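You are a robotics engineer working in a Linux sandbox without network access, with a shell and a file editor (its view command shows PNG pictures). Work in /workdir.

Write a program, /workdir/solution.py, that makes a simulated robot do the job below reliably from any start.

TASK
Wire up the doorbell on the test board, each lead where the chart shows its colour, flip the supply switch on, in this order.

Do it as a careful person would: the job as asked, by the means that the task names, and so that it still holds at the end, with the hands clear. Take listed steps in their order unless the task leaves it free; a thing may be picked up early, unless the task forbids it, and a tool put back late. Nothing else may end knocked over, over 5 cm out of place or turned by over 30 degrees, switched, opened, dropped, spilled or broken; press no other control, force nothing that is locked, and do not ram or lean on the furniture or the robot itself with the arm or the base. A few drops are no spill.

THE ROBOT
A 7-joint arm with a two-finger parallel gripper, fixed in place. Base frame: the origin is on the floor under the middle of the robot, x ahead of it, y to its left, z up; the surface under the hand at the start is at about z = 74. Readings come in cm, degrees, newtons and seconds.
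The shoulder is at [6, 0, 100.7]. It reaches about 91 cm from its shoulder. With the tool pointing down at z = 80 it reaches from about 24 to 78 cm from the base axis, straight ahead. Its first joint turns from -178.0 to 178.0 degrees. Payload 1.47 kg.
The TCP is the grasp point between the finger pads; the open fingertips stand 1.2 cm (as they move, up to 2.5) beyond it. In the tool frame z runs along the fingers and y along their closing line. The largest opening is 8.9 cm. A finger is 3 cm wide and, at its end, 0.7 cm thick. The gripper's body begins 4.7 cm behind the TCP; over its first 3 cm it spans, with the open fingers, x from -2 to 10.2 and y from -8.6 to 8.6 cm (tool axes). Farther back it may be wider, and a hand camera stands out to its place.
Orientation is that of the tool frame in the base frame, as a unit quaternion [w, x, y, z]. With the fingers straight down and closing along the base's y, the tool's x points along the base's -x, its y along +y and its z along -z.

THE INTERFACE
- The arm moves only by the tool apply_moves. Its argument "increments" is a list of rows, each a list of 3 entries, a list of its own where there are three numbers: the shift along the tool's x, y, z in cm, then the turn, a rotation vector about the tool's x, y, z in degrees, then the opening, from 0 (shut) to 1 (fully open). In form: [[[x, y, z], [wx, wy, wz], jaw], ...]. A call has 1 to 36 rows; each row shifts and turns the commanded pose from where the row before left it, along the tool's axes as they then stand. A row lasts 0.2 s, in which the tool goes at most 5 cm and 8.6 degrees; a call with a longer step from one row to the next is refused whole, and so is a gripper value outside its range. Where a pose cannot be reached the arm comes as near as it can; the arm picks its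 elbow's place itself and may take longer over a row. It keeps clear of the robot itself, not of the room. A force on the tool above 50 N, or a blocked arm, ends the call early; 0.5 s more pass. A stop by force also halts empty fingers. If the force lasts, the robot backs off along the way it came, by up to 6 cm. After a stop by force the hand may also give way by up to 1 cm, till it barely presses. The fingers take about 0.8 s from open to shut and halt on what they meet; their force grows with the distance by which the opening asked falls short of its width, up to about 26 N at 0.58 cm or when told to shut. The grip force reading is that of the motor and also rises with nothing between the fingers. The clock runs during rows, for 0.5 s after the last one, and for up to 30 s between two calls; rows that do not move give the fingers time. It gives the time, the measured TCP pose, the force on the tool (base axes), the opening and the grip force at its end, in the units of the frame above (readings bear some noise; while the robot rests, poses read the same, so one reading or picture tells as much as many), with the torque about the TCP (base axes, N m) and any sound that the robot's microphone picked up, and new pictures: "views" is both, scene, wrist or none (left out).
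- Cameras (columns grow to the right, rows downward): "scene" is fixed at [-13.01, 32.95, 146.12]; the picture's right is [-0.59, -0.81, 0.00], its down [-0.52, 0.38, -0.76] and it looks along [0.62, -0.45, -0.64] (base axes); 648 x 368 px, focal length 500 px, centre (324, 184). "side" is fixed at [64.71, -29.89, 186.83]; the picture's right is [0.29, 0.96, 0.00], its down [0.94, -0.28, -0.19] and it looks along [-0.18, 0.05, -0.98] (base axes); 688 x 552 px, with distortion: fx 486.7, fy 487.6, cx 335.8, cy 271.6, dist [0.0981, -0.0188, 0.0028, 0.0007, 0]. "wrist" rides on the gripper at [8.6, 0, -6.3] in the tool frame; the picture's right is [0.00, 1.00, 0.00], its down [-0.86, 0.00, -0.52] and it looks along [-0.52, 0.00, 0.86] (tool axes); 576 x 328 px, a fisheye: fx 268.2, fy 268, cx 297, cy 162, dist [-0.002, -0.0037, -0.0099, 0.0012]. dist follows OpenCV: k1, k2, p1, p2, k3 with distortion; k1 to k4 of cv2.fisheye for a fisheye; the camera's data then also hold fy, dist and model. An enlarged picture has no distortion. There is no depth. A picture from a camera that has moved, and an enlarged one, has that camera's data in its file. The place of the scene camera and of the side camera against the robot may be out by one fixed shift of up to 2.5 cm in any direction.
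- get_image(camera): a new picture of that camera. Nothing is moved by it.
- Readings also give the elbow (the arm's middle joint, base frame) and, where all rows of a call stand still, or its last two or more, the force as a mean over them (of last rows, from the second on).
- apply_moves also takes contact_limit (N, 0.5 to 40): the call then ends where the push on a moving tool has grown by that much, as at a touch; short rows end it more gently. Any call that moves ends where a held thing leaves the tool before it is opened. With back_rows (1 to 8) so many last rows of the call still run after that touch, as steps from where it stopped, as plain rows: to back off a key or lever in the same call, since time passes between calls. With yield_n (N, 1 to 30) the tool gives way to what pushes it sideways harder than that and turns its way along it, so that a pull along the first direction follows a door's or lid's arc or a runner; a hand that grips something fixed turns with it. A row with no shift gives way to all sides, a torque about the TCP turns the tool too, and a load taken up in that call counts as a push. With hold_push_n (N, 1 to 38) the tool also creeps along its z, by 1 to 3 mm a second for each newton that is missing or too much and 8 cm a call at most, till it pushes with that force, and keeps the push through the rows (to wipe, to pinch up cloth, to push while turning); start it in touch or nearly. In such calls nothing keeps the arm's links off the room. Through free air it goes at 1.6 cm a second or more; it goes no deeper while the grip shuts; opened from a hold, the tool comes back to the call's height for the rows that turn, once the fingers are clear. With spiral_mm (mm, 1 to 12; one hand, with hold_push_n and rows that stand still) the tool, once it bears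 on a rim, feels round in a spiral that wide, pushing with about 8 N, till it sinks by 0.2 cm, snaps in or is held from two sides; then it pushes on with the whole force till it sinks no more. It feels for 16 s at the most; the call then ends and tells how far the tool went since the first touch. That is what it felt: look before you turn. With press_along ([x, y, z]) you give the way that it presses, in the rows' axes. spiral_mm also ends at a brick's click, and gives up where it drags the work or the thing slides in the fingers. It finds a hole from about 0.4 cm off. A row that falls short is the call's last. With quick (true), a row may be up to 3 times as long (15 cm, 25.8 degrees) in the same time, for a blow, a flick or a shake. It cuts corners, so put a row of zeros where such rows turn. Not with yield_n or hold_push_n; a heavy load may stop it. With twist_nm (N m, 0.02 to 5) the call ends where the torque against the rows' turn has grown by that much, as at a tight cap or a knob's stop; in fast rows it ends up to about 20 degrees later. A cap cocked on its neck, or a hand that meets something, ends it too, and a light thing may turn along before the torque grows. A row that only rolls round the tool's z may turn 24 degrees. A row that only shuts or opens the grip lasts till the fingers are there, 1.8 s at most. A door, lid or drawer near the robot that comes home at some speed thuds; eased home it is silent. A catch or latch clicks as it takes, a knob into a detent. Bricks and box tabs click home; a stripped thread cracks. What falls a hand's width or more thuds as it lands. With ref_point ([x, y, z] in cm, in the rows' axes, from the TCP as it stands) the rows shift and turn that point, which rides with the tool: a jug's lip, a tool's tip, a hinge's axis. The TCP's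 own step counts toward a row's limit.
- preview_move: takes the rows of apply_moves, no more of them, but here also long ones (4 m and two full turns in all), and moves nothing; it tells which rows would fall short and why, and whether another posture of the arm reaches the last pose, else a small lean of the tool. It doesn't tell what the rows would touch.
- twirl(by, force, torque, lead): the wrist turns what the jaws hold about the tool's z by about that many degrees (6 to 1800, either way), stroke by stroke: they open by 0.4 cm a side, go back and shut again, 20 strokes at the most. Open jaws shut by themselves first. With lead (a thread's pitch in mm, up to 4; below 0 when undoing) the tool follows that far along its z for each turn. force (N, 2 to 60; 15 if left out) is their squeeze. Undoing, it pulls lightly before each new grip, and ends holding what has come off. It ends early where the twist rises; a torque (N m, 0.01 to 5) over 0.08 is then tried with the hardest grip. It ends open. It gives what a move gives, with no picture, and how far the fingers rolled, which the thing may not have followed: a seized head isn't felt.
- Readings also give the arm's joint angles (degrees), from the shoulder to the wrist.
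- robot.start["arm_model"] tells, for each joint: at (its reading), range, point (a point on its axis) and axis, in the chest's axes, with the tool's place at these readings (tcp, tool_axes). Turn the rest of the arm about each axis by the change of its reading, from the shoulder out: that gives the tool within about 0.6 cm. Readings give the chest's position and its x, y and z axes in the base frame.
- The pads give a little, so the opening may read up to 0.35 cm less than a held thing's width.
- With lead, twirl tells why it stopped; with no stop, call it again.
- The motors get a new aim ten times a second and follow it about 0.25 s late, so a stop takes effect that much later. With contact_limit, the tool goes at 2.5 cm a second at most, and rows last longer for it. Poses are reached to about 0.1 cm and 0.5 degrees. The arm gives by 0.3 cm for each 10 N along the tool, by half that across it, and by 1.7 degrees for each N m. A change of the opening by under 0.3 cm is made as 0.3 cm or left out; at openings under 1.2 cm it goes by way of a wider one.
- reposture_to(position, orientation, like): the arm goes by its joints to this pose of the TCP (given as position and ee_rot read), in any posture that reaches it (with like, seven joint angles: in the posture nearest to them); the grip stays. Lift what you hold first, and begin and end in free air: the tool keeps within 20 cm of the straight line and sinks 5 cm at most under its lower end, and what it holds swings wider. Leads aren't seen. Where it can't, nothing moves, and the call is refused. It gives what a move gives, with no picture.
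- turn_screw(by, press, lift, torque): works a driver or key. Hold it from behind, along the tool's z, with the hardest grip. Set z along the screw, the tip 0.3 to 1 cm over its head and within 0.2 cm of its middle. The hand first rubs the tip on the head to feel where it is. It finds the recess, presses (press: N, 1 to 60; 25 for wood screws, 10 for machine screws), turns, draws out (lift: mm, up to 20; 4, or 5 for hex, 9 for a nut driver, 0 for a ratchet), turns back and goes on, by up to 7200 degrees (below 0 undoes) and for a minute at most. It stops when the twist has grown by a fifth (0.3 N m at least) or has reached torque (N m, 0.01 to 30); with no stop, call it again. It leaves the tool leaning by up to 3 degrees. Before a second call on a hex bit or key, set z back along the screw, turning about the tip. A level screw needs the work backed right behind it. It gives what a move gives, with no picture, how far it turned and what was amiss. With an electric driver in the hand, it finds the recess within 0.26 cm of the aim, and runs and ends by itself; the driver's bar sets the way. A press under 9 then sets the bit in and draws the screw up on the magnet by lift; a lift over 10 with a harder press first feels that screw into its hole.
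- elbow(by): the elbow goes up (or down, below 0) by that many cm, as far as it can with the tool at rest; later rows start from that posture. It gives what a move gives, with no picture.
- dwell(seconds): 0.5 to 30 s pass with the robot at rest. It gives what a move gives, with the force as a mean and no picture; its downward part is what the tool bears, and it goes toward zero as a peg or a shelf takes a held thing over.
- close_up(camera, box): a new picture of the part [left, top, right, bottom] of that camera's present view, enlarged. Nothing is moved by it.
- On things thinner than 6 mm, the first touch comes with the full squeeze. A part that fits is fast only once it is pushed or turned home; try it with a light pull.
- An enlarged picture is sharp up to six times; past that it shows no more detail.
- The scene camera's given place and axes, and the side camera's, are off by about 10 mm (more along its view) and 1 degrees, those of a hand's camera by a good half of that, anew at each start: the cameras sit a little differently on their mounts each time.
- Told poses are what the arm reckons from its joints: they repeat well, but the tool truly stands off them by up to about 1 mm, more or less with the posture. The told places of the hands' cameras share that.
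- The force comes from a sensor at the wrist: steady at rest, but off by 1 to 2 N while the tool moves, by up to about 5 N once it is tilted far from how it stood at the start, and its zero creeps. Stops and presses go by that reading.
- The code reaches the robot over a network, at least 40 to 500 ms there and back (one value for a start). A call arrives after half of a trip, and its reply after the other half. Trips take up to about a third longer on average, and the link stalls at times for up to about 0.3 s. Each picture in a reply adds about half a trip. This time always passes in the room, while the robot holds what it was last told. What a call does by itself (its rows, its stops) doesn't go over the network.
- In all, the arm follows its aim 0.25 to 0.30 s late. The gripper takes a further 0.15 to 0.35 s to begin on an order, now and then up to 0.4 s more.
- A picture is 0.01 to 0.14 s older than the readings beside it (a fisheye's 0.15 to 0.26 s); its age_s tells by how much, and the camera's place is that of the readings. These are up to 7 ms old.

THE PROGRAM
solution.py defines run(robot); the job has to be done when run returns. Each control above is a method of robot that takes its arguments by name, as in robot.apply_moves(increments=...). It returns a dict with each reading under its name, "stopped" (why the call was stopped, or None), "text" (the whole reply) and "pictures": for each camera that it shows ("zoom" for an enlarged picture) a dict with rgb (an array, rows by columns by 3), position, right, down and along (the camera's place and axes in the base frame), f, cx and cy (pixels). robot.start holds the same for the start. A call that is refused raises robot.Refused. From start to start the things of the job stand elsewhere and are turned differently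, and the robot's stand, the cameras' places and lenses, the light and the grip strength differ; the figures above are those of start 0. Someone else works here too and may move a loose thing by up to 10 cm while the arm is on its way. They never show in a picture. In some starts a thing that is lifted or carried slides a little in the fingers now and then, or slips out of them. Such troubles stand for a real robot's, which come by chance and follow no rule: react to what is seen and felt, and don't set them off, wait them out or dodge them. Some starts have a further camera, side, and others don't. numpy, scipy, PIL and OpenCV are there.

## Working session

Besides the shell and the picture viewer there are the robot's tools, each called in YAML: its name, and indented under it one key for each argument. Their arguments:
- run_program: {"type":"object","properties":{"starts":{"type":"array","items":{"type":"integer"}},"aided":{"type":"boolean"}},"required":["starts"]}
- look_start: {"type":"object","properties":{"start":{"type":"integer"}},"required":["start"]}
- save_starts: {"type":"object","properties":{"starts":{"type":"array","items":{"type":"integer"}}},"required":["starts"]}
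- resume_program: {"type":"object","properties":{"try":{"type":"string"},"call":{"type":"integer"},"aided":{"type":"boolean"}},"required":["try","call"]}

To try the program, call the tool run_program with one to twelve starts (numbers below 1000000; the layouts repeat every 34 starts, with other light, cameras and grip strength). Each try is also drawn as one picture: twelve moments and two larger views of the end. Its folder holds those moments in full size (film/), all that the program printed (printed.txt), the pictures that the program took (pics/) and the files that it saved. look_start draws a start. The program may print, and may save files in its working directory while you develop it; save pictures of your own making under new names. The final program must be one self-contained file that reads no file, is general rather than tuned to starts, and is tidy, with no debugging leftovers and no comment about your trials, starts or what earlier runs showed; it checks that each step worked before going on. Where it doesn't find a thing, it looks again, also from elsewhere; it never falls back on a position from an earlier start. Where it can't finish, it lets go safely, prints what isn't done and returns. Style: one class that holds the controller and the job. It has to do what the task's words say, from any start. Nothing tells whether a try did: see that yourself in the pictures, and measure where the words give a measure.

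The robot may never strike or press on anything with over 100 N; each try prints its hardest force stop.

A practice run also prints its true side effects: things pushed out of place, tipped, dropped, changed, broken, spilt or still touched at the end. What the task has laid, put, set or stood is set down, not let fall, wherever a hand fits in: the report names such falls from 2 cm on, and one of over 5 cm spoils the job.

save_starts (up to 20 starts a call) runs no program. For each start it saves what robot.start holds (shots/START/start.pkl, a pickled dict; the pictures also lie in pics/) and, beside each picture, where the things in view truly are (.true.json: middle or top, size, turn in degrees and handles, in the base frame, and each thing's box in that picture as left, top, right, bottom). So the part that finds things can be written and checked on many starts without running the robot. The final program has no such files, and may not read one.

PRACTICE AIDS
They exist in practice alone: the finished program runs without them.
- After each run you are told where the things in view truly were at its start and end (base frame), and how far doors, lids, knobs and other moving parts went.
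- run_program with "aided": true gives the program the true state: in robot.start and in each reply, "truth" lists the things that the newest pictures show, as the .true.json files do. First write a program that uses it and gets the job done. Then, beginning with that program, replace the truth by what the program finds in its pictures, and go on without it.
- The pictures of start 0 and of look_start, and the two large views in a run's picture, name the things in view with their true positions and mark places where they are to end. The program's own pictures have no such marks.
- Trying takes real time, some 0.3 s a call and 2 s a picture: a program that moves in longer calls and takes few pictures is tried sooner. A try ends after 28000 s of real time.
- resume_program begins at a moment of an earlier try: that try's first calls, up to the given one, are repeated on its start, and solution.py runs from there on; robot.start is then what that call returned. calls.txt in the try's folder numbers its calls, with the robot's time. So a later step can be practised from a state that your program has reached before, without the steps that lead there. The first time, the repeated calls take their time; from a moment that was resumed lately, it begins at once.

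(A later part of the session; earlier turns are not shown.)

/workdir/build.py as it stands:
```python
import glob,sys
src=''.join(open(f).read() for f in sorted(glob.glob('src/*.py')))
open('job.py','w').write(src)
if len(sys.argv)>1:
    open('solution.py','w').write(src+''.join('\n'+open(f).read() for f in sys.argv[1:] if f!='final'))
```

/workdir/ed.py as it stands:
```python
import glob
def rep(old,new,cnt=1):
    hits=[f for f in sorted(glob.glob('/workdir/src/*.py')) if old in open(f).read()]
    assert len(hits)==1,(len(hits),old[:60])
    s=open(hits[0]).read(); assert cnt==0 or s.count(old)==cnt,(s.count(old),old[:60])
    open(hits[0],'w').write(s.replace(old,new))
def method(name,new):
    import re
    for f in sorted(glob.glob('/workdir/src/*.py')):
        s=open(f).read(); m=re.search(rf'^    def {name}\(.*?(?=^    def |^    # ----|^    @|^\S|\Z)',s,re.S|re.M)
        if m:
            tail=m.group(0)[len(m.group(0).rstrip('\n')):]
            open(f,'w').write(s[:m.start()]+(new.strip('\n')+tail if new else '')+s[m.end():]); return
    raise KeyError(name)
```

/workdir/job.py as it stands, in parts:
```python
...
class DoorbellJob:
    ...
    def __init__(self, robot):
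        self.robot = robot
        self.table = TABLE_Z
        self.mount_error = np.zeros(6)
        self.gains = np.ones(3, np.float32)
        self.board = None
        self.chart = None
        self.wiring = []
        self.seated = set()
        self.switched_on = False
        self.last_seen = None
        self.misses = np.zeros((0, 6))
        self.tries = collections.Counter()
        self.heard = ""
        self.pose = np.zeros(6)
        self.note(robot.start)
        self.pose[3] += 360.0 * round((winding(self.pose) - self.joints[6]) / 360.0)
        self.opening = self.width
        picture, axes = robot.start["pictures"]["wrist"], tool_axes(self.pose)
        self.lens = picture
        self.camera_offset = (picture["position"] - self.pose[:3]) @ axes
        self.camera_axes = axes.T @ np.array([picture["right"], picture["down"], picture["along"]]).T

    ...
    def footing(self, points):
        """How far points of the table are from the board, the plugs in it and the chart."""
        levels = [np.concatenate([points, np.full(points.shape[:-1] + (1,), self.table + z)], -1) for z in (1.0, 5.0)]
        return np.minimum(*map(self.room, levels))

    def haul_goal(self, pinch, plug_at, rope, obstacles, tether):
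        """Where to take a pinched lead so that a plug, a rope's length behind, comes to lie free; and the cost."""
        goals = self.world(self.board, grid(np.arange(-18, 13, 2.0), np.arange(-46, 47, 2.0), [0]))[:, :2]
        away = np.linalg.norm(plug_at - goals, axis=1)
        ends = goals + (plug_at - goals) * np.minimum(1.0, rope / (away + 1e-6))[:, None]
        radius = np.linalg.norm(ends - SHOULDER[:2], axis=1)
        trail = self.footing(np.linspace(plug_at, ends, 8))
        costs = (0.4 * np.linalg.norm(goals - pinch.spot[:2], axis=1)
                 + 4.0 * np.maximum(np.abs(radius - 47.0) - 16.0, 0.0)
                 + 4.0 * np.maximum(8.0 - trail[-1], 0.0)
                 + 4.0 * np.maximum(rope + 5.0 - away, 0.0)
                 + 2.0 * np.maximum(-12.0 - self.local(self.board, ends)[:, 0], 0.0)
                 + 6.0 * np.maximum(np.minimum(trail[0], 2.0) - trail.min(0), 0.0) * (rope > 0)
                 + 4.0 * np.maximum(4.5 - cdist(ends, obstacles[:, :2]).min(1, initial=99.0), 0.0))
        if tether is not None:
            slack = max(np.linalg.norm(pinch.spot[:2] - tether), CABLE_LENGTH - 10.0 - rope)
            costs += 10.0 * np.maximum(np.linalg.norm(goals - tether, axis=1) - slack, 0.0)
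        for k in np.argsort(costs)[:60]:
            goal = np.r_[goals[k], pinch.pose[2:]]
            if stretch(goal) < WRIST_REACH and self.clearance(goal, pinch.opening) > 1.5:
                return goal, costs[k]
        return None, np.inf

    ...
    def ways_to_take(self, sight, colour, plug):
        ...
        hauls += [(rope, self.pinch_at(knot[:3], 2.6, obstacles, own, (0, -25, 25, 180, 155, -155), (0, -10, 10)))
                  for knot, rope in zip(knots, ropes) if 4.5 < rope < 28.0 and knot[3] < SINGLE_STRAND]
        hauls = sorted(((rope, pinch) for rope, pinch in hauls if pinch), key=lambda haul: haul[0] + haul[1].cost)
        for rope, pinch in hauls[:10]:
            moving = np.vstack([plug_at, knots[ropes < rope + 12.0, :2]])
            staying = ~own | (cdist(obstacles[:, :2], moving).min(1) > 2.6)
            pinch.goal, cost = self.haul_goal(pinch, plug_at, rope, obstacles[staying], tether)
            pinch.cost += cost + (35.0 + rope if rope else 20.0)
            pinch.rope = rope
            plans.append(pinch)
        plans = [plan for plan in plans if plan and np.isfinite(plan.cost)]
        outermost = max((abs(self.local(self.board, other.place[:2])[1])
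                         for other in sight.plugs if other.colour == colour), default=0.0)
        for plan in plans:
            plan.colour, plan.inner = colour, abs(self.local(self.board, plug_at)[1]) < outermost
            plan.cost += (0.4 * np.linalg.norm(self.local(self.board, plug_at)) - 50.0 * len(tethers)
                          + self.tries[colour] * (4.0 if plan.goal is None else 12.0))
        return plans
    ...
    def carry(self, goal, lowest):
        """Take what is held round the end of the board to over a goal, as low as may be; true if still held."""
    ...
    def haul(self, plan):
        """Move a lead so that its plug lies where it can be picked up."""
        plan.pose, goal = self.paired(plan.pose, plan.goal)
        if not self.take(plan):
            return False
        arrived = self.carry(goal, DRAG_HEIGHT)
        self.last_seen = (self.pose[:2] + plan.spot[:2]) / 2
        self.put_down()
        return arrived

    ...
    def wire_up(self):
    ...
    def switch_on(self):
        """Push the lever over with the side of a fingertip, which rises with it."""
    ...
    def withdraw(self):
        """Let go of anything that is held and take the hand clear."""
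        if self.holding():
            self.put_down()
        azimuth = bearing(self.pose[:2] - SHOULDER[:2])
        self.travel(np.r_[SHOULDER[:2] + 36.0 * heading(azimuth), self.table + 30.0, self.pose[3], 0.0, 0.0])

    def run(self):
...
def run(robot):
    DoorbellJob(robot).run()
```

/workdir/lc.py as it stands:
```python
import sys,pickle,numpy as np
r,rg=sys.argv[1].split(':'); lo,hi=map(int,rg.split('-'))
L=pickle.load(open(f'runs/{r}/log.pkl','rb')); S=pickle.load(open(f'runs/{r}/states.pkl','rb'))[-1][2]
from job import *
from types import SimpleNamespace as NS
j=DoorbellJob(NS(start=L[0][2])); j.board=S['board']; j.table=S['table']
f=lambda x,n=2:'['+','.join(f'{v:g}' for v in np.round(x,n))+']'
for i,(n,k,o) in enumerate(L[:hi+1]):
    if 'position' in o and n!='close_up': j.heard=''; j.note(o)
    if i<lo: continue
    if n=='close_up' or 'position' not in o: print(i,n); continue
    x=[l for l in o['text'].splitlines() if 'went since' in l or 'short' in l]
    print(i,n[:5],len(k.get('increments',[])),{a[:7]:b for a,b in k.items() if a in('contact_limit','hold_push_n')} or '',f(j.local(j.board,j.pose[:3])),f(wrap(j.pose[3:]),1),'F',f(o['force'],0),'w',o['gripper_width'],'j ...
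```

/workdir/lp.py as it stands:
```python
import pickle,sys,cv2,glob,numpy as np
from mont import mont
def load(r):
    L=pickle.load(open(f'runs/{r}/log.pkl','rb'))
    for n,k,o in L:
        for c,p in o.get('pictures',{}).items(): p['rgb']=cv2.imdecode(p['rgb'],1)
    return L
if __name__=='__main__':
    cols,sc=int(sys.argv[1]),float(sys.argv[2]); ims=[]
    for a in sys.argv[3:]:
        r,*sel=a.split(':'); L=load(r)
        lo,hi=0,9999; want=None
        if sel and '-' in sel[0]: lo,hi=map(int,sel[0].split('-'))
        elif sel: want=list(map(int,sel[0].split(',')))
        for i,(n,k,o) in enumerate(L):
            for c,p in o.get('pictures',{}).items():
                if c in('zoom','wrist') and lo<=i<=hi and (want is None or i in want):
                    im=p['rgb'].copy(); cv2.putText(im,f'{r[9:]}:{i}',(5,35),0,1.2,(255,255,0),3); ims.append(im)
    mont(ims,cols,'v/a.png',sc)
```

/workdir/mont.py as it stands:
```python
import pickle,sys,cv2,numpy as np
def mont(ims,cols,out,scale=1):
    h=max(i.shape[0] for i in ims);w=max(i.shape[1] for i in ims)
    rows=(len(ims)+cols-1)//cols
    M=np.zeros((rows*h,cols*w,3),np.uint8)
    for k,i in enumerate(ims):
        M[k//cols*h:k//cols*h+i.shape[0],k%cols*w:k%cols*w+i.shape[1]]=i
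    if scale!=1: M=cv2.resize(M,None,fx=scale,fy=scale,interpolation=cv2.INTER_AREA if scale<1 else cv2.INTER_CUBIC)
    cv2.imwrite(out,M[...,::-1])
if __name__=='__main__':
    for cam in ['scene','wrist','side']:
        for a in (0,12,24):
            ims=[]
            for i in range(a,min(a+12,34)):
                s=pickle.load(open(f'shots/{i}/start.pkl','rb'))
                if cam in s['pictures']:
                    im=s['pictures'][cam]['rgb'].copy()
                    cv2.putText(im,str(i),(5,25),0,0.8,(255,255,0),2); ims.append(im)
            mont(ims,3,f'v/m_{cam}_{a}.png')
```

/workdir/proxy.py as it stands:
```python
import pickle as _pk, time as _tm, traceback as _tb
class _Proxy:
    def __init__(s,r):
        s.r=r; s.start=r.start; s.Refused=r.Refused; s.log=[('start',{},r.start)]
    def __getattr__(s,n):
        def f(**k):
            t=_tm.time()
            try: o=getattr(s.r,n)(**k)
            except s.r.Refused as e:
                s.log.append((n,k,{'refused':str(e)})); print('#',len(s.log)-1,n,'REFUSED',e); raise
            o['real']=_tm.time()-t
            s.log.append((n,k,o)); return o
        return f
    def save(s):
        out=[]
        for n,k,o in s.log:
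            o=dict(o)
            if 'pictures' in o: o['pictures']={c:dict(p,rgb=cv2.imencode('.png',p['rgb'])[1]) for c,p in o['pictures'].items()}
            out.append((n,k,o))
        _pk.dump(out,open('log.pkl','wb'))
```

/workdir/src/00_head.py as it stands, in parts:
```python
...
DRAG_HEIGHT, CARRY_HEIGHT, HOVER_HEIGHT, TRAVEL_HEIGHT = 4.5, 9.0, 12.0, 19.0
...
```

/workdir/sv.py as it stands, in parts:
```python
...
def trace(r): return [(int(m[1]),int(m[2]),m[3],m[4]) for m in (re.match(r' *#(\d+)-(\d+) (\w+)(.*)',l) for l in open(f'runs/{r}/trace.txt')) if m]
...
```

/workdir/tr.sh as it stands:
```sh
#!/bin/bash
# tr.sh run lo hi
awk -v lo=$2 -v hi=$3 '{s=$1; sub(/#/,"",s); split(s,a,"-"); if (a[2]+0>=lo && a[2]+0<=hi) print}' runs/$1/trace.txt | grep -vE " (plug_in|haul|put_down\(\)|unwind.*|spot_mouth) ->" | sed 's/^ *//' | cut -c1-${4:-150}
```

```bash
cd /workdir && cp -r src src_v3 && python3 - <<'E'
from ed import *
rep("""        self.misses = np.zeros((0, 6))
""","""        self.misses = np.zeros((0, 6))
        self.hauls = np.zeros((0, 4))
""")
rep("""        trail = self.footing(np.linspace(plug_at, ends, 8))
        costs = (0.4 * np.linalg.norm(goals - pinch.spot[:2], axis=1)
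""","""        trail = self.footing(np.linspace(plug_at, ends, 8))
        futile = self.hauls[np.linalg.norm(self.hauls[:, :2] - plug_at, axis=1) < 3.0, 2:]
        costs = (0.4 * np.linalg.norm(goals - pinch.spot[:2], axis=1)
                 + 40.0 * (cdist(goals, futile) < 10.0).sum(1)
""")
rep("""            pinch.rope = rope
""","""            pinch.rope, pinch.plug_at = rope, plug_at
""")
rep("""        arrived = self.carry(goal, DRAG_HEIGHT)
""","""        self.hauls = np.vstack([self.hauls, np.r_[plan.plug_at, goal[:2]]])
        arrived = self.carry(goal, DRAG_HEIGHT)
""")
E
cat > e3.py <<'E'
def exp(j,r):
    j.wire_up(); j.switch_on(); j.withdraw()
E
grep -n "^424\|^ *424" runs/015_start35/calls.txt | cut -c1-200; sed -n 420,428p runs/015_start35/calls.txt | cut -c1-120; python3 lc.py 015_start35:421-426; python3 mkres.py e3.py 015_start35:424
```

```text
424:424 810.8 s apply_moves
420 799.0 s apply_moves
421 801.9 s apply_moves
422 804.1 s apply_moves
423 805.4 s apply_moves
424 810.8 s apply_moves
425 815.1 s apply_moves
426 816.3 s dwell
427 816.4 s close_up
428 821.6 s apply_moves
421 apply 3 {'contact': 6.0} [-16.02,-3.98,4.53] [-136.9,-0,-0.1] F [-0,0,1] w 0.33 j7 -66 el 130  
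422 apply 7 {'contact': 6.0} [-15.98,-3.99,2.65] [-136.9,-0,-0.1] F [-0,0,1] w 0.33 j7 -68 el 130  
423 apply 1  [-15.98,-3.99,2.65] [-136.9,-0,-0.1] F [-0,0,1] w 2.84 j7 -68 el 130  
424 apply 5 {'contact': 5.0} [-16.01,-4.02,14.04] [-136.9,-0.1,0] F [-0,-0,1] w 2.84 j7 -63 el 129  
425 apply 18  [-20.38,-0.31,25.81] [-12.6,-10.1,0.3] F [-0,0,1] w 8.88 j7 -165 el 123  
426 dwell 0  [-20.38,-0.31,25.8] [-12.6,-10.1,0.3] F [-0,0,1] w 8.88 j7 -165 el 123  
```

resume_program:
  try: "015_start35"
  call: 424

```text
start 35: the program ran to its end; ended at 1015 s after 101 calls; force stops 0; side effects: none; picture: runs/016_start35/film.png
truly, at the start (base frame, cm): patch lead middle [45.2, 32.6, 74.3]; banana plug middle [58.0, 37.4, 74.6], turned -83.0 degrees; banana plug middle [58.7, 31.2, 74.6], turned -83.0 degrees; patch lead middle [35.6, 21.9, 74.3]; banana plug middle [49.1, 23.0, 74.6], turned -99.0 degrees; banana plug middle [48.2, 16.9, 74.6], turned -99.0 degrees; patch lead middle [47.6, -43.8, 74.5]; banana plug middle [59.2, -37.0, 74.6], turned -76.0 degrees; banana plug middle [61.3, -42.8, 74.6], turned -71.0 degrees; patch lead middle [45.3, -46.6, 74.3]; banana plug middle [58.5, -50.7, 74.7], turned -123.0 degrees; banana plug middle [54.7, -56.0, 74.6], turned -114.0 degrees; supply switch middle [51.7, -4.3, 84.0], turned to -26.0 degrees (shut -26.0, open 26.0)
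truly, at the end (base frame, cm): patch lead middle [36.1, 6.1, 76.4]; banana plug middle [46.3, 3.7, 79.0], turned -90.0 degrees; banana plug middle [46.3, -2.9, 79.0], turned -90.0 degrees; patch lead middle [38.2, 0.6, 77.3]; banana plug middle [46.3, -14.3, 79.0], turned -91.0 degrees; banana plug middle [46.3, 8.5, 79.0], turned -90.0 degrees; patch lead middle [35.9, -17.0, 77.4]; banana plug middle [46.3, -25.7, 79.0], turned -90.0 degrees; banana plug middle [46.3, -7.7, 79.0], turned -90.0 degrees; patch lead middle [39.2, -20.1, 75.9]; banana plug middle [46.3, -30.5, 79.0], turned -91.0 degrees; banana plug middle [46.3, -19.1, 79.0], turned -90.0 degrees; supply switch middle [51.7, -6.3, 84.0], turned to 25.9 degrees (shut -26.0, open 26.0); wiring chart middle [73.5, -9.6, 87.3], turned -82.0 degrees
truly, parts that move: supply switch turns from -26 (shut) to 26 (open) degrees: -26 at the start, -26 to 25.9 on the way, 25.9 at the end
redH4 redH5 redP (0.08,0.02) (-0.02,0.02) (0.02,0.00) (-0.04,0.06) | real 158
```

```bash
cd /workdir && ./tr.sh 015_start38 150 195 170 | grep -vE "spot_pin|aim_pin|feel_in|push_in"; echo; ./tr.sh 015_start54 120 205 170 | grep -vE "spot_pin|aim_pin|feel_in|push_in|touch_down"; grep -h -o "(take@[0-9]*)" runs/014*/printed.txt runs/015*/printed.txt | wc -l; grep -o "(take@[0-9]*)" runs/014*/printed.txt | tr '\n' ' '
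```

```text
#163-162 spot_leads -> <red[13,-23,-8]0.84> w8.87
#157-162 next_plan() -> <red cost -31 rope 0 at [13,-23,376,0,0] open 3.8 goal None> w8.87
#166-165 spot_leads -> <red[13,-23,-4]0.97 red[11,-24,-176]0.69> w3.83
#166-168 touch_down -> 1.16 w3.83
#163-170 take -> False w3.83
#163-170 pick_plug -> None w3.83
#174-173 spot_leads -> <red[13,-23,-4]0.96 red[11,-24,-174]0.72> w8.87
#171-173 next_plan() -> <red cost -23 rope 0 at [12,-24,174,0,0] open 3.0 goal None> w8.87
#177-176 spot_leads -> <red[13,-23,-4]1.00> w2.99
#174-176 take -> False w2.99
#174-176 pick_plug -> None w2.99
#180-179 spot_leads -> <red[13,-23,-4]0.96> w8.87
#177-179 next_plan() -> <red cost 7 rope 0 at [13,-24,8,0,8] open 3.0 goal None> w8.87
#185-184 spot_leads -> <red[13,-23,-4]0.97> w2.96
#185-188 touch_down -> -0.06 w2.96
#180-189 take -> True w1.33
#180-191 pick_plug -> <[-4.08,-0.02,2.31] -7.7> w1.33
#192-195 carry -> True w1.28

#115-124 take -> True w0.32
#125-126 carry -> True w0.32
#133-132 spot_leads -> <blue[-10,2,37]0.92> w8.88
#130-132 next_plan() -> <blue cost -34 rope 0 at [-10,2,37,0,0] open 3.0 goal None> w8.88
#136-135 spot_leads -> <blue[-10,2,36]0.99> w3.00
#133-140 take -> True w1.32
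#133-142 pick_plug -> <[-4,-0.03,1.89] 0.2> w1.32
#143-144 carry -> True w1.27
#173-172 spot_leads -> <black[-2,27,54]0.88> w8.88
#170-172 next_plan() -> <black cost 52 rope 0 at [-2,27,89,10,-8] open 4.2 goal [-8,30]> w8.88
#178-177 spot_leads -> <black[-1,25,70]0.90 black[-2,27,54]0.84> w4.24
#173-184 take -> False w4.20
#188-187 spot_leads -> <black[-2,27,62]0.88 black[-2,25,78]0.84> w8.83
#185-187 next_plan() -> <black cost 84 rope 17 at [-7,9,50,0,0] open 2.6 goal [-16,-6]> w8.83
#191-190 spot_leads -> <> w2.56
#188-195 take -> True w0.36
#196-197 carry -> True w0.32
#204-203 spot_leads -> <black[-11,13,59]0.86 black[-8,9,63]0.83> w8.88
#201-203 next_plan() -> <black cost 13 rope 0 at [-8,8,63,0,0] open 3.0 goal None> w8.88
11
runs/014_start39/printed.txt:(take@273) runs/014_start45/printed.txt:(take@358) runs/014_start51/printed.txt:(take@200) runs/014_start51/printed.txt:(take@213) runs/014_start65/printed.txt:(take@289) 
```

```bash
cd /workdir && python3 lp.py 4 0.55 015_start38:162,165,176,184 015_start54:172,177,187,203
```

```text
(no output)
```

View /workdir/v/a.png

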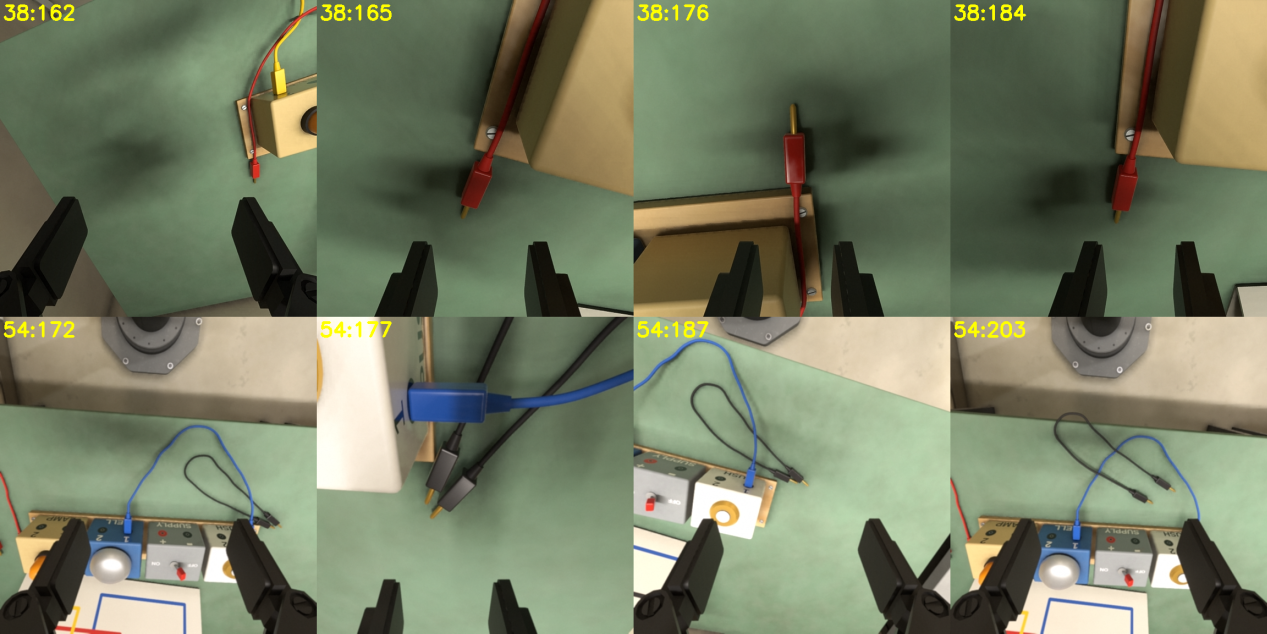

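```bash
cd /workdir && python3 build.py proxy.py debug.py
```

```text
(no output)
```

run_program:
  starts: [34,55,57,58,61,62,63,64,66,67,1001,20002]

```text
start 34: the program ran to its end; ended at 927 s after 435 calls; force stops 0; side effects: none; picture: runs/017_start34/film.png
truly, at the start (base frame, cm): patch lead middle [47.6, 36.7, 74.3]; banana plug middle [60.2, 31.8, 74.6], turned -125.0 degrees; banana plug middle [56.7, 26.7, 74.6], turned -125.0 degrees; patch lead middle [48.9, 17.1, 74.3]; banana plug middle [62.2, 20.1, 74.6], turned -90.0 degrees; banana plug middle [62.1, 13.9, 74.6], turned -90.0 degrees; patch lead middle [61.5, -45.2, 74.3]; banana plug middle [75.0, -42.5, 74.6], turned -96.0 degrees; banana plug middle [74.3, -48.7, 74.6], turned -96.0 degrees; patch lead middle [43.7, -63.9, 74.3]; banana plug middle [56.0, -58.4, 74.6], turned -79.0 degrees; banana plug middle [57.2, -64.5, 74.6], turned -79.0 degrees; supply switch middle [56.8, -9.3, 84.0], turned to -26.0 degrees (shut -26.0, open 26.0)
truly, at the end (base frame, cm): patch lead middle [38.4, -4.6, 76.4]; banana plug middle [51.3, -1.3, 79.0], turned -90.0 degrees; banana plug middle [51.3, -7.9, 79.0], turned -90.0 degrees; patch lead middle [41.7, -7.8, 76.7]; banana plug middle [51.3, -19.3, 79.0], turned -90.0 degrees; banana plug middle [51.3, 3.5, 79.0], turned -90.0 degrees; patch lead middle [40.6, -21.5, 76.9]; banana plug middle [51.3, -30.7, 79.0], turned -90.0 degrees; banana plug middle [51.3, -12.7, 79.0], turned -90.0 degrees; patch lead middle [38.6, -29.8, 76.3]; banana plug middle [51.3, -24.1, 79.0], turned -90.0 degrees; banana plug middle [51.3, -35.5, 79.0], turned -90.0 degrees; supply switch middle [56.8, -11.3, 84.0],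 turned to 25.9 degrees (shut -26.0, open 26.0)
truly, parts that move: supply switch turns from -26 (shut) to 26 (open) degrees: -26 at the start, -26 to 25.9 on the way, 25.9 at the end
The doorbell is wired as charted and the supply is on.
bluP bluP blaP blaP yelH0 yelP yelP redH10 redP redP (-0.12,-0.16) (-0.12,-0.06) (-0.06,-0.06) (-0.04,-0.02) | real 621

start 55: the program ran to its end; ended at 3116 s after 1592 calls; force stops 0; side effects: none; picture: runs/017_start55/film.png
truly, at the start (base frame, cm): patch lead middle [49.5, 24.2, 74.3]; banana plug middle [62.7, 27.5, 74.6], turned -89.0 degrees; banana plug middle [62.8, 21.3, 74.6], turned -89.0 degrees; patch lead middle [33.7, 14.8, 74.3]; banana plug middle [47.0, 17.2, 74.6], turned -93.0 degrees; banana plug middle [46.7, 11.0, 74.6], turned -93.0 degrees; patch lead middle [38.4, -47.9, 74.3]; banana plug middle [51.7, -45.3, 74.6], turned -92.0 degrees; banana plug middle [51.5, -51.5, 74.6], turned -92.0 degrees; patch lead middle [46.8, -61.6, 74.3]; banana plug middle [60.1, -59.0, 74.6], turned -92.0 degrees; banana plug middle [59.9, -65.2, 74.6], turned -92.0 degrees; supply switch middle [51.7, -9.3, 84.0], turned to -26.0 degrees (shut -26.0, open 26.0)
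truly, at the end (base frame, cm): patch lead middle [34.3, -3.1, 75.9]; banana plug middle [46.1, -1.3, 79.0], turned -90.0 degrees; banana plug middle [46.3, -7.9, 79.0], turned -90.0 degrees; patch lead middle [36.7, -7.7, 76.8]; banana plug middle [46.3, -19.3, 79.0], turned -90.0 degrees; banana plug middle [46.2, 3.5, 79.0], turned -90.0 degrees; patch lead middle [39.1, -24.8, 77.7]; banana plug middle [46.3, -30.7, 79.0], turned -90.0 degrees; banana plug middle [46.3, -12.7, 79.0], turned -90.0 degrees; patch lead middle [33.6, -29.8, 76.4]; banana plug middle [46.3, -24.1, 79.0], turned -90.0 degrees; banana plug middle [46.3, -35.5, 79.0], turned -90.0 degrees; supply switch middle [51.7, -9.3, 84.0], turned to -26.0 degrees (shut -26.0, open 26.0)
truly, parts that move: supply switch turns from -26 (shut) to 26 (open) degrees: -26 at the start, -26 to -26 on the way, -26 at the end
Stopped: the plugs do not go in. Not plugged: PUSH 2. The supply is not switched on.
bluH0 blaP blaP bluH0 bluP bluP redP redP yelH0 yelP yelP (0.02,None) (-0.04,0.00) (-0.02,0.00) (-0.02,-0.04) (take@450) blaH0! (take@470) blaH0! (take@490) blaH0! (take@517) blaH4! (take@542) blaH7! (take@570) blaH6! (take@595) blaH0! (carry@623) blaH11! (take@647) blaH4! (take@672) blaH6! (take@695) blaH0! (carry@721) blaH12! (take@745) blaH0! (carry@773) blaH9! (take@801) blaH0! (carry@829) blaH11! (take@858) blaH4! (carry@886) blaH5! blaH12 (take@940) blaH0! (carry@968) blaH11! (take@992) blaH0! (take@1017) blaH4! (take@1039) blaH0! (take@1064) blaH4! (take@1082) blaH0! (take@1107) blaH4! (take@1129) blaH0! (take@1151) blaH11! (take@1176) blaH0! (take@1198) blaP! (take@1225) blaH5! (carry@1252) blaH0! (take@1274) blaH5! (take@1299) blaH4! (take@1319) blaH0! (carry@1347) blaH4! (take@1375) blaH4!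 (take@1391) blaH4! (take@1418) blaH4! (take@1439) blaH4! (take@1459) blaH0! (take@1484) blaH7! (take@1498) blaH5! (carry@1518) blaH14! (carry@1541) blaH11! (take@1556) blaH5! (take@1570) blaH5! (take@1591) blaH13! | real 1924

start 57: the program ran to its end; ended at 711 s after 394 calls; force stops 0; side effects: none; picture: runs/017_start57/film.png
truly, at the start (base frame, cm): patch lead middle [39.1, 32.1, 74.3]; banana plug middle [51.3, 38.2, 74.6], turned -77.0 degrees; banana plug middle [52.7, 32.2, 74.6], turned -77.0 degrees; patch lead middle [45.3, 24.2, 74.3]; banana plug middle [58.4, 27.9, 74.6], turned -87.0 degrees; banana plug middle [58.7, 21.7, 74.6], turned -87.0 degrees; patch lead middle [53.3, -34.7, 74.3]; banana plug middle [66.9, -35.0, 74.6], turned -105.0 degrees; banana plug middle [65.3, -41.0, 74.6], turned -105.0 degrees; patch lead middle [41.0, -52.5, 74.3]; banana plug middle [51.7, -44.1, 74.6], turned -65.0 degrees; banana plug middle [54.3, -49.7, 74.6], turned -65.0 degrees; supply switch middle [56.7, 0.7, 84.0], turned to -26.0 degrees (shut -26.0, open 26.0)
truly, at the end (base frame, cm): patch lead middle [38.4, 5.1, 76.3]; banana plug middle [51.3, 8.7, 79.0], turned -90.0 degrees; banana plug middle [51.3, 2.1, 79.0], turned -90.0 degrees; patch lead middle [41.8, 2.0, 76.7]; banana plug middle [51.3, -9.3, 79.0], turned -90.0 degrees; banana plug middle [51.3, 13.5, 79.0], turned -90.0 degrees; patch lead middle [40.7, -11.8, 76.7]; banana plug middle [51.3, -20.7, 79.0], turned -90.0 degrees; banana plug middle [51.3, -2.7, 79.0], turned -90.0 degrees; patch lead middle [38.6, -19.8, 76.4]; banana plug middle [51.3, -14.1, 79.0], turned -90.0 degrees; banana plug middle [51.3, -25.5, 79.0], turned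 -90.0 degrees; supply switch middle [56.7, -1.3, 84.0], turned to 25.9 degrees (shut -26.0, open 26.0)
truly, parts that move: supply switch turns from -26 (shut) to 26 (open) degrees: -26 at the start, -26 to 25.9 on the way, 25.9 at the end
The doorbell is wired as charted and the supply is on.
bluP bluP blaP blaP redP redP yelP yelP (-0.04,-0.08) (-0.04,0.00) (-0.02,0.00) (0.00,0.00) | real 519

start 58: the program ran to its end; ended at 792 s after 439 calls; force stops 0; side effects: none; picture: runs/017_start58/film.png
truly, at the start (base frame, cm): patch lead middle [38.0, 46.4, 74.3]; banana plug middle [51.5, 44.9, 74.6], turned -109.0 degrees; banana plug middle [49.5, 39.1, 74.6], turned -109.0 degrees; patch lead middle [31.5, 32.0, 74.3]; banana plug middle [45.0, 32.5, 74.6], turned -101.0 degrees; banana plug middle [43.8, 26.4, 74.6], turned -101.0 degrees; patch lead middle [48.2, -26.1, 75.4]; banana plug middle [61.7, -28.8, 74.6], turned -124.0 degrees; banana plug middle [58.2, -33.9, 74.6], turned -124.0 degrees; patch lead middle [51.6, -35.2, 74.3]; banana plug middle [64.2, -40.2, 74.6], turned -125.0 degrees; banana plug middle [60.7, -45.2, 74.6], turned -125.0 degrees; supply switch middle [51.8, 5.7, 84.0], turned to -26.0 degrees (shut -26.0, open 26.0); wiring chart middle [76.4, -1.8, 87.3], turned -82.0 degrees
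truly, at the end (base frame, cm): patch lead middle [33.4, 10.5, 76.4]; banana plug middle [46.3, 13.7, 79.0], turned -90.0 degrees; banana plug middle [46.3, 7.1, 79.0], turned -90.0 degrees; patch lead middle [34.6, 7.2, 76.4]; banana plug middle [46.3, 18.5, 79.0], turned -90.0 degrees; banana plug middle [46.3, -4.3, 79.0], turned -91.0 degrees; patch lead middle [34.4, -6.1, 77.2]; banana plug middle [46.3, -15.7, 79.0], turned 90.0 degrees; banana plug middle [46.3, 2.3, 79.0], turned -90.0 degrees; patch lead middle [33.7, -14.9, 76.2]; banana plug middle [46.3, -9.1, 79.0], turned -90.0 degrees; banana plug middle [46.2, -20.5, 79.0], turned -90.0 degrees; supply switch middle [51.8, 3.7, 84.0], turned to 25.9 degrees (shut -26.0, open 26.0); wiring chart middle [76.4, -1.8, 87.3], turned -82.0 degrees
truly, parts that move: supply switch turns from -26 (shut) to 26 (open) degrees: -26 at the start, -26 to 25.9 on the way, 25.9 at the end
The doorbell is wired as charted and the supply is on.
bluP bluP blaP blaP yelP yelP redP (carry@335) redH11! redH23 redH0 redP (0.00,-0.04) (-0.04,0.06) (0.00,0.00) (-0.02,0.04) | real 602

start 61: the program ran to its end; ended at 1031 s after 467 calls; force stops 0; side effects: none; picture: runs/017_start61/film.png
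truly, at the start (base frame, cm): patch lead middle [67.3, 36.3, 74.3]; banana plug middle [80.7, 38.5, 74.6], turned -94.0 degrees; banana plug middle [80.3, 32.3, 74.6], turned -94.0 degrees; patch lead middle [43.0, 23.2, 74.3]; banana plug middle [55.1, 29.4, 74.6], turned -76.0 degrees; banana plug middle [56.5, 23.3, 74.6], turned -76.0 degrees; patch lead middle [63.5, -32.0, 74.4]; banana plug middle [76.9, -29.3, 74.6], turned -121.0 degrees; banana plug middle [73.7, -34.6, 74.6], turned -121.0 degrees; patch lead middle [62.8, -40.4, 74.3]; banana plug middle [75.5, -44.9, 74.6], turned -123.0 degrees; banana plug middle [72.2, -50.1, 74.6], turned -123.0 degrees; supply switch middle [61.7, 0.7, 84.0], turned to -26.0 degrees (shut -26.0, open 26.0)
truly, at the end (base frame, cm): patch lead middle [43.5, 6.0, 76.4]; banana plug middle [56.3, 8.7, 79.0], turned -90.0 degrees; banana plug middle [56.3, 2.1, 79.0], turned -90.0 degrees; patch lead middle [44.6, 2.4, 76.4]; banana plug middle [56.3, 13.5, 79.0], turned -90.0 degrees; banana plug middle [56.3, -9.3, 79.0], turned -90.0 degrees; patch lead middle [45.4, -9.2, 76.5]; banana plug middle [56.3, -20.7, 79.0], turned 90.0 degrees; banana plug middle [56.3, -2.7, 79.0], turned -90.0 degrees; patch lead middle [43.6, -19.8, 76.4]; banana plug middle [56.3, -14.1, 79.0], turned -90.0 degrees; banana plug middle [56.3, -25.5, 79.0], turned -90.0 degrees; supply switch middle [61.7, -1.3, 84.0], turned to 25.9 degrees (shut -26.0, open 26.0)
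truly, parts that move: supply switch turns from -26 (shut) to 26 (open) degrees: -26 at the start, -26 to 25.9 on the way, 25.9 at the end
The doorbell is wired as charted and the supply is on.
bluP bluP blaH0 blaP blaP redH0 redP redH17 redP yelH0 yelP yelP (0.00,-0.04) (-0.06,-0.02) (-0.02,0.00) (-0.04,-0.04) | real 689

start 62: the program ran to its end; ended at 787 s after 435 calls; force stops 0; side effects: none; picture: runs/017_start62/film.png
truly, at the start (base frame, cm): patch lead middle [56.6, 23.2, 74.7]; banana plug middle [66.1, 32.6, 74.6], turned -60.0 degrees; banana plug middle [69.3, 27.2, 74.6], turned -60.0 degrees; patch lead middle [48.5, 24.9, 74.3]; banana plug middle [61.3, 20.6, 74.6], turned -122.0 degrees; banana plug middle [58.1, 15.3, 74.6], turned -122.0 degrees; patch lead middle [44.4, -40.6, 74.3]; banana plug middle [57.9, -39.4, 74.6], turned -98.0 degrees; banana plug middle [57.0, -45.5, 74.6], turned -98.0 degrees; patch lead middle [34.9, -47.6, 74.3]; banana plug middle [47.6, -52.3, 74.6], turned -124.0 degrees; banana plug middle [44.1, -57.5, 74.6], turned -124.0 degrees; supply switch middle [51.8, -4.3, 84.0], turned to -26.0 degrees (shut -26.0, open 26.0)
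truly, at the end (base frame, cm): patch lead middle [33.5, 0.9, 76.5]; banana plug middle [46.3, 3.7, 79.0], turned -90.0 degrees; banana plug middle [46.3, -2.9, 79.0], turned -90.0 degrees; patch lead middle [35.6, -1.9, 77.2]; banana plug middle [46.3, -14.3, 79.0], turned -90.0 degrees; banana plug middle [46.3, 8.5, 79.0], turned 90.0 degrees; patch lead middle [34.4, -16.2, 76.3]; banana plug middle [46.3, -25.7, 79.0], turned 90.0 degrees; banana plug middle [46.3, -7.7, 79.0], turned -90.0 degrees; patch lead middle [33.6, -24.8, 76.4]; banana plug middle [46.3, -19.1, 79.0], turned -90.0 degrees; banana plug middle [46.3, -30.5, 79.0], turned -90.0 degrees; supply switch middle [51.8, -6.3, 84.0], turned to 25.9 degrees (shut -26.0, open 26.0); wiring chart middle [80.9, -8.4, 87.3], turned -78.0 degrees
truly, parts that move: supply switch turns from -26 (shut) to 26 (open) degrees: -26 at the start, -26 to 25.9 on the way, 25.9 at the end
The doorbell is wired as charted and the supply is on.
redP redH0 redP yelP yelP blaP blaH4 bluP blaP bluH0 bluP (0.02,-0.02) (-0.02,0.04) (0.00,0.02) (0.02,0.02) | real 599

start 63: the program ran to its end; ended at 816 s after 393 calls; force stops 0; side effects: none; picture: runs/017_start63/film.png
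truly, at the start (base frame, cm): patch lead middle [57.1, 42.1, 74.3]; banana plug middle [70.3, 39.0, 74.6], turned -117.0 degrees; banana plug middle [67.5, 33.4, 74.6], turned -117.0 degrees; patch lead middle [33.7, 36.8, 74.3]; banana plug middle [46.6, 32.6, 74.6], turned -121.0 degrees; banana plug middle [43.4, 27.3, 74.6], turned -121.0 degrees; patch lead middle [36.4, -35.4, 74.3]; banana plug middle [48.5, -29.2, 74.6], turned -76.0 degrees; banana plug middle [49.9, -35.3, 74.6], turned -76.0 degrees; patch lead middle [49.6, -43.6, 74.3]; banana plug middle [62.9, -41.1, 74.6], turned -93.0 degrees; banana plug middle [62.7, -47.3, 74.6], turned -93.0 degrees; supply switch middle [51.8, 5.7, 84.0], turned to -26.0 degrees (shut -26.0, open 26.0)
truly, at the end (base frame, cm): patch lead middle [33.5, 10.7, 76.3]; banana plug middle [46.3, 13.7, 79.0], turned -90.0 degrees; banana plug middle [46.3, 7.1, 79.0], turned -90.0 degrees; patch lead middle [34.6, 7.2, 76.4]; banana plug middle [46.3, 18.5, 79.0], turned -90.0 degrees; banana plug middle [46.3, -4.3, 79.0], turned -90.0 degrees; patch lead middle [34.0, -6.7, 76.4]; banana plug middle [46.3, 2.3, 79.0], turned -90.0 degrees; banana plug middle [46.3, -15.7, 79.0], turned -90.0 degrees; patch lead middle [33.5, -15.1, 76.4]; banana plug middle [46.3, -9.1, 79.0], turned -90.0 degrees; banana plug middle [46.2, -20.5, 79.0], turned -90.0 degrees; supply switch middle [51.8, 3.7, 84.0], turned to 25.9 degrees (shut -26.0, open 26.0)
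truly, parts that move: supply switch turns from -26 (shut) to 26 (open) degrees: -26 at the start, -26 to 25.9 on the way, 25.9 at the end
The doorbell is wired as charted and the supply is on.
bluP bluP blaP blaP redP redP yelP (feel_in@350) yelP (0.00,-0.06) (-0.08,-0.02) (-0.04,-0.02) (-0.04,0.06) | real 569

start 64: the program ran to its end; ended at 1045 s after 501 calls; force stops 0; side effects: none; picture: runs/017_start64/film.png
truly, at the start (base frame, cm): patch lead middle [62.4, 52.2, 74.3]; banana plug middle [74.7, 46.6, 74.6], turned -128.0 degrees; banana plug middle [70.9, 41.7, 74.6], turned -128.0 degrees; patch lead middle [51.7, 27.8, 74.3]; banana plug middle [64.5, 32.2, 74.6], turned -84.0 degrees; banana plug middle [65.1, 26.1, 74.6], turned -84.0 degrees; patch lead middle [67.9, -30.6, 74.3]; banana plug middle [80.7, -26.3, 74.6], turned -83.0 degrees; banana plug middle [81.3, -32.5, 74.6], turned -82.0 degrees; patch lead middle [63.4, -41.6, 74.3]; banana plug middle [76.3, -39.9, 74.6], turned -95.0 degrees; banana plug middle [76.7, -46.3, 74.6], turned -104.0 degrees; supply switch middle [61.7, 5.7, 84.0], turned to -26.0 degrees (shut -26.0, open 26.0)
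truly, at the end (base frame, cm): patch lead middle [43.4, 10.3, 76.3]; banana plug middle [56.3, 13.7, 79.0], turned -90.0 degrees; banana plug middle [56.3, 7.1, 79.0], turned -90.0 degrees; patch lead middle [44.9, 6.8, 76.3]; banana plug middle [56.3, -4.3, 79.0], turned -90.0 degrees; banana plug middle [56.3, 18.5, 79.0], turned 90.0 degrees; patch lead middle [46.4, -7.0, 77.0]; banana plug middle [56.3, -15.7, 79.0], turned -90.0 degrees; banana plug middle [56.3, 2.3, 79.0], turned -90.0 degrees; patch lead middle [43.6, -15.4, 76.3]; banana plug middle [56.3, -9.1, 79.0], turned -90.0 degrees; banana plug middle [56.3, -20.5, 79.0], turned -90.0 degrees; supply switch middle [61.7, 3.7, 84.0], turned to 25.9 degrees (shut -26.0, open 26.0)
truly, parts that move: supply switch turns from -26 (shut) to 26 (open) degrees: -26 at the start, -26 to 25.9 on the way, 25.9 at the end
The doorbell is wired as charted and the supply is on.
bluP bluH0 bluP blaH0 blaP blaP redH0 yelH0 yelP yelH0 yelP redH5 redP redP (0.00,-0.06) (-0.08,-0.02) (-0.02,-0.02) (0.00,0.00) | real 704

start 66: the program ran to its end; ended at 4582 s after 2066 calls; force stops 0; side effects: none; picture: runs/017_start66/film.png
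truly, at the start (base frame, cm): patch lead middle [51.3, 49.9, 74.3]; banana plug middle [64.7, 51.7, 74.6], turned -95.0 degrees; banana plug middle [64.1, 45.5, 74.6], turned -95.0 degrees; patch lead middle [53.6, 40.3, 74.3]; banana plug middle [67.1, 38.7, 74.6], turned -110.0 degrees; banana plug middle [65.0, 32.9, 74.6], turned -110.0 degrees; patch lead middle [54.7, -26.8, 74.4]; banana plug middle [68.4, -24.6, 74.6], turned -92.0 degrees; banana plug middle [67.3, -29.8, 74.6], turned -90.0 degrees; patch lead middle [57.3, -36.0, 74.4]; banana plug middle [70.3, -38.9, 74.6], turned -113.0 degrees; banana plug middle [67.9, -44.7, 74.6], turned -116.0 degrees; supply switch middle [61.7, 10.7, 84.0], turned to -26.0 degrees (shut -26.0, open 26.0)
truly, at the end (base frame, cm): patch lead middle [43.8, 14.9, 76.3]; banana plug middle [56.3, 18.7, 79.0], turned -90.0 degrees; banana plug middle [56.1, 12.1, 79.0], turned -90.0 degrees; patch lead middle [47.0, 14.4, 77.1]; banana plug middle [56.2, 0.7, 79.0], turned -91.0 degrees; banana plug middle [56.2, 23.5, 79.0], turned -90.0 degrees; patch lead middle [46.6, -1.5, 76.1]; banana plug middle [56.2, -10.7, 79.0], turned -90.0 degrees; banana plug middle [56.3, 7.3, 79.0], turned -89.0 degrees; patch lead middle [47.1, -6.4, 76.3]; banana plug middle [56.3, -15.5, 79.0], turned -90.0 degrees; banana plug middle [56.3, -4.1, 79.0], turned -90.0 degrees; supply switch middle [61.7, 10.7, 84.0], turned to -26.0 degrees (shut -26.0, open 26.0)
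truly, parts that move: supply switch turns from -26 (shut) to 26 (open) degrees: -26 at the start, -26 to -26 on the way, -26 at the end
Stopped: the plugs do not go in. Not plugged: PUSH 1, PUSH 2, SUPPLY -, BELL 1, LAMP 1. The supply is not switched on.
redP redP yelP yelP bluP bluP blaP blaP (None,None) (None,-0.02) (None,0.00) (0.18,0.06) (feel_in@385) (0.16,0.06) (feel_in@402) (None,0.06) (take@436) redH5! (take@472) redH15! (take@492) redH5! (take@520) bluH5! (take@556) redH5! (take@586) bluH8! (carry@627) blaH5! (take@650) bluH5! (carry@691) blaH8! (carry@724) redH15! (take@749) blaH5! (take@776) bluH6! (take@798) blaH8! (carry@835) bluH8! (take@868) redH6! (carry@906) bluH11! (take@931) redH5! (take@961) blaH5! (take@986) bluH6! (take@1021) bluH5! (take@1043) blaH7! (take@1068) redH5! (carry@1106) blaH7! (carry@1139) blaH16! (take@1177) bluH8! (take@1210) blaH5! (carry@1238) bluH15! (take@1273) bluH9! (take@1306) redH5! (take@1336) redH6! (take@1365) redH5! (carry@1398) blaH15! (take@1428) bluH6! (carry@1467) blaH7! (take@1496) redH14! (carry@1526) redH5! (carry@1560) redH6! (take@1594) redH6! (take@1625) redH6! (carry@1658) redH5! (take@1691) blaH10! (take@1717) bluH12! (carry@1760) blaH13! (take@1788) bluH7! (carry@1832) blaH7! (take@1859) bluH10! (carry@1900) bluH12! (carry@1933) bluH16! (take@1964) blaH14! (carry@1997) bluH5! (carry@2032) blaH14! (take@2065) blaH9! | real 2605

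start 67: the program ran to its end; ended at 790 s after 430 calls; force stops 0; side effects: none; picture: runs/017_start67/film.png
truly, at the start (base frame, cm): patch lead middle [49.6, 52.0, 74.3]; banana plug middle [62.8, 48.8, 74.6], turned -117.0 degrees; banana plug middle [60.0, 43.2, 74.6], turned -117.0 degrees; patch lead middle [51.5, 35.0, 74.3]; banana plug middle [65.0, 36.2, 74.6], turned -98.0 degrees; banana plug middle [64.1, 30.1, 74.6], turned -98.0 degrees; patch lead middle [50.2, -28.8, 74.3]; banana plug middle [63.7, -29.8, 74.6], turned -107.0 degrees; banana plug middle [61.8, -35.7, 74.6], turned -107.0 degrees; patch lead middle [56.6, -41.6, 74.3]; banana plug middle [70.1, -42.3, 74.6], turned -106.0 degrees; banana plug middle [68.4, -48.3, 74.6], turned -106.0 degrees; supply switch middle [56.7, 5.7, 84.0], turned to -26.0 degrees (shut -26.0, open 26.0)
truly, at the end (base frame, cm): patch lead middle [38.4, 10.3, 76.3]; banana plug middle [51.3, 13.7, 79.0], turned -90.0 degrees; banana plug middle [51.3, 7.1, 79.0], turned -90.0 degrees; patch lead middle [41.9, 7.2, 76.6]; banana plug middle [51.3, -4.3, 79.0], turned -90.0 degrees; banana plug middle [51.3, 18.5, 79.0], turned -90.0 degrees; patch lead middle [39.4, -6.3, 76.3]; banana plug middle [51.3, -15.7, 79.0], turned 90.0 degrees; banana plug middle [51.3, 2.3, 79.0], turned -90.0 degrees; patch lead middle [38.6, -15.1, 76.3]; banana plug middle [51.3, -9.1, 79.0], turned -90.0 degrees; banana plug middle [51.3, -20.5, 79.0], turned -90.0 degrees; supply switch middle [56.7, 3.7, 84.0], turned to 25.9 degrees (shut -26.0, open 26.0); wiring chart middle [79.9, 3.1, 87.3], turned -96.0 degrees
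truly, parts that move: supply switch turns from -26 (shut) to 26 (open) degrees: -26 at the start, -26 to 25.9 on the way, 25.9 at the end
The doorbell is wired as charted and the supply is on.
bluP bluP blaP blaP redP redH0 redP yelH0 yelP yelP (-0.04,-0.08) (-0.06,0.00) (-0.02,-0.02) (0.00,0.02) | real 555

start 1001: the program ran to its end; ended at 721 s after 415 calls; force stops 0; side effects: none; picture: runs/017_start1001/film.png
truly, at the start (base frame, cm): patch lead middle [62.7, 44.9, 74.3]; banana plug middle [75.9, 41.4, 74.6], turned -118.0 degrees; banana plug middle [73.0, 35.9, 74.6], turned -118.0 degrees; patch lead middle [40.9, 35.8, 74.3]; banana plug middle [54.3, 37.6, 74.6], turned -95.0 degrees; banana plug middle [53.7, 31.5, 74.6], turned -95.0 degrees; patch lead middle [41.1, -21.1, 74.3]; banana plug middle [54.3, -24.3, 74.6], turned -117.0 degrees; banana plug middle [51.5, -29.8, 74.6], turned -117.0 degrees; patch lead middle [40.9, -40.5, 74.3]; banana plug middle [53.3, -35.0, 74.6], turned -79.0 degrees; banana plug middle [54.4, -41.1, 74.6], turned -79.0 degrees; supply switch middle [56.7, 10.7, 84.0], turned to -26.0 degrees (shut -26.0, open 26.0)
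truly, at the end (base frame, cm): patch lead middle [38.5, 15.6, 76.4]; banana plug middle [51.3, 18.7, 79.0], turned -90.0 degrees; banana plug middle [51.3, 12.1, 79.0], turned -90.0 degrees; patch lead middle [41.7, 12.0, 76.9]; banana plug middle [51.3, 0.7, 79.0], turned -90.0 degrees; banana plug middle [51.3, 23.5, 79.0], turned -90.0 degrees; patch lead middle [39.0, -1.7, 76.4]; banana plug middle [51.3, 7.3, 79.0], turned -90.0 degrees; banana plug middle [51.3, -10.7, 79.0], turned -90.0 degrees; patch lead middle [38.5, -9.8, 76.4]; banana plug middle [51.3, -4.1, 79.0], turned -90.0 degrees; banana plug middle [51.3, -15.5, 79.0], turned -90.0 degrees; supply switch middle [56.7, 8.7, 84.0], turned to 25.9 degrees (shut -26.0, open 26.0); wiring chart middle [79.4, -1.0, 87.3], turned -88.0 degrees
truly, parts that move: supply switch turns from -26 (shut) to 26 (open) degrees: -26 at the start, -26 to 25.9 on the way, 25.9 at the end
The doorbell is wired as charted and the supply is on.
redP redP (feel_in@141) yelP yelP bluP bluP blaH0 blaP blaP (0.02,-0.02) (-0.04,0.04) (0.02,0.04) (0.02,0.04) | real 541

start 20002: the program ran to its end; ended at 898 s after 463 calls; force stops 0; side effects: none; picture: runs/017_start20002/film.png
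truly, at the start (base frame, cm): patch lead middle [64.5, 45.8, 74.3]; banana plug middle [78.0, 44.1, 74.6], turned -111.0 degrees; banana plug middle [75.8, 38.3, 74.6], turned -111.0 degrees; patch lead middle [47.5, 33.1, 74.3]; banana plug middle [61.1, 33.8, 74.6], turned -101.0 degrees; banana plug middle [59.9, 27.7, 74.6], turned -101.0 degrees; patch lead middle [51.8, -31.7, 74.5]; banana plug middle [64.5, -26.9, 74.6], turned -75.0 degrees; banana plug middle [63.9, -28.6, 74.8], turned -72.0 degrees; patch lead middle [55.8, -37.6, 74.3]; banana plug middle [69.0, -39.6, 74.6], turned -113.0 degrees; banana plug middle [66.4, -46.7, 74.6], turned -120.0 degrees; supply switch middle [61.8, 5.7, 84.0], turned to -26.0 degrees (shut -26.0, open 26.0)
truly, at the end (base frame, cm): patch lead middle [43.4, 10.4, 76.3]; banana plug middle [56.3, 13.7, 79.0], turned -90.0 degrees; banana plug middle [56.3, 7.1, 79.0], turned -90.0 degrees; patch lead middle [46.8, 7.0, 76.7]; banana plug middle [56.3, -4.3, 79.0], turned -90.0 degrees; banana plug middle [56.3, 18.5, 79.0], turned -90.0 degrees; patch lead middle [44.0, -7.0, 77.5]; banana plug middle [56.3, -15.7, 79.0], turned 90.0 degrees; banana plug middle [56.3, 2.3, 79.0], turned -90.0 degrees; patch lead middle [43.6, -14.9, 76.3]; banana plug middle [56.3, -9.1, 79.0], turned -90.0 degrees; banana plug middle [56.3, -20.5, 79.0], turned -90.0 degrees; supply switch middle [61.8, 3.7, 84.0], turned to 25.9 degrees (shut -26.0, open 26.0)
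truly, parts that move: supply switch turns from -26 (shut) to 26 (open) degrees: -26 at the start, -26 to 25.9 on the way, 25.9 at the end
The doorbell is wired as charted and the supply is on.
bluP bluP blaH0 blaP blaP yelH0 yelP yelP redH9 redP redH0 redP (0.00,-0.06) (-0.04,0.02) (-0.04,0.00) (0.00,0.02) | real 616
```

```bash
cd /workdir && grep plug_gaps runs/017_start55/trace.txt runs/017_start66/trace.txt runs/017_start34/trace.txt; python3 - <<'E'
import subprocess,re
a=[]
for r in ('017_start55','017_start66','017_start34'):
    c=[re.search(r'-(\d+) ',l)[1] for l in open(f'runs/{r}/trace.txt') if 'plug_gaps' in l][:4]
    a.append(r+':'+','.join(c))
subprocess.run(['python3','lp.py','4','0.55']+a)
E
```

```text
runs/017_start55/trace.txt:  #415-417 plug_gaps(0) -> (0.02,None) w8.90
runs/017_start55/trace.txt:  #418-420 plug_gaps(1) -> (-0.04,0.00) w8.90
runs/017_start55/trace.txt:  #421-423 plug_gaps(2) -> (-0.02,0.00) w8.90
runs/017_start55/trace.txt:  #424-426 plug_gaps(3) -> (-0.02,-0.04) w8.90
runs/017_start66/trace.txt:  #362-364 plug_gaps(0) -> (None,None) w8.88
runs/017_start66/trace.txt:  #365-367 plug_gaps(1) -> (None,-0.02) w8.88
runs/017_start66/trace.txt:  #368-370 plug_gaps(2) -> (None,0.00) w8.88
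runs/017_start66/trace.txt:  #371-373 plug_gaps(3) -> (0.18,0.06) w8.88
runs/017_start66/trace.txt:  #388-390 plug_gaps(3) -> (0.16,0.06) w8.84
runs/017_start66/trace.txt:  #405-407 plug_gaps(3) -> (None,0.06) w8.88
runs/017_start34/trace.txt:  #409-411 plug_gaps(0) -> (-0.12,-0.16) w8.88
runs/017_start34/trace.txt:  #412-414 plug_gaps(1) -> (-0.12,-0.06) w8.88
runs/017_start34/trace.txt:  #415-417 plug_gaps(2) -> (-0.06,-0.06) w8.88
runs/017_start34/trace.txt:  #418-420 plug_gaps(3) -> (-0.04,-0.02) w8.88
```

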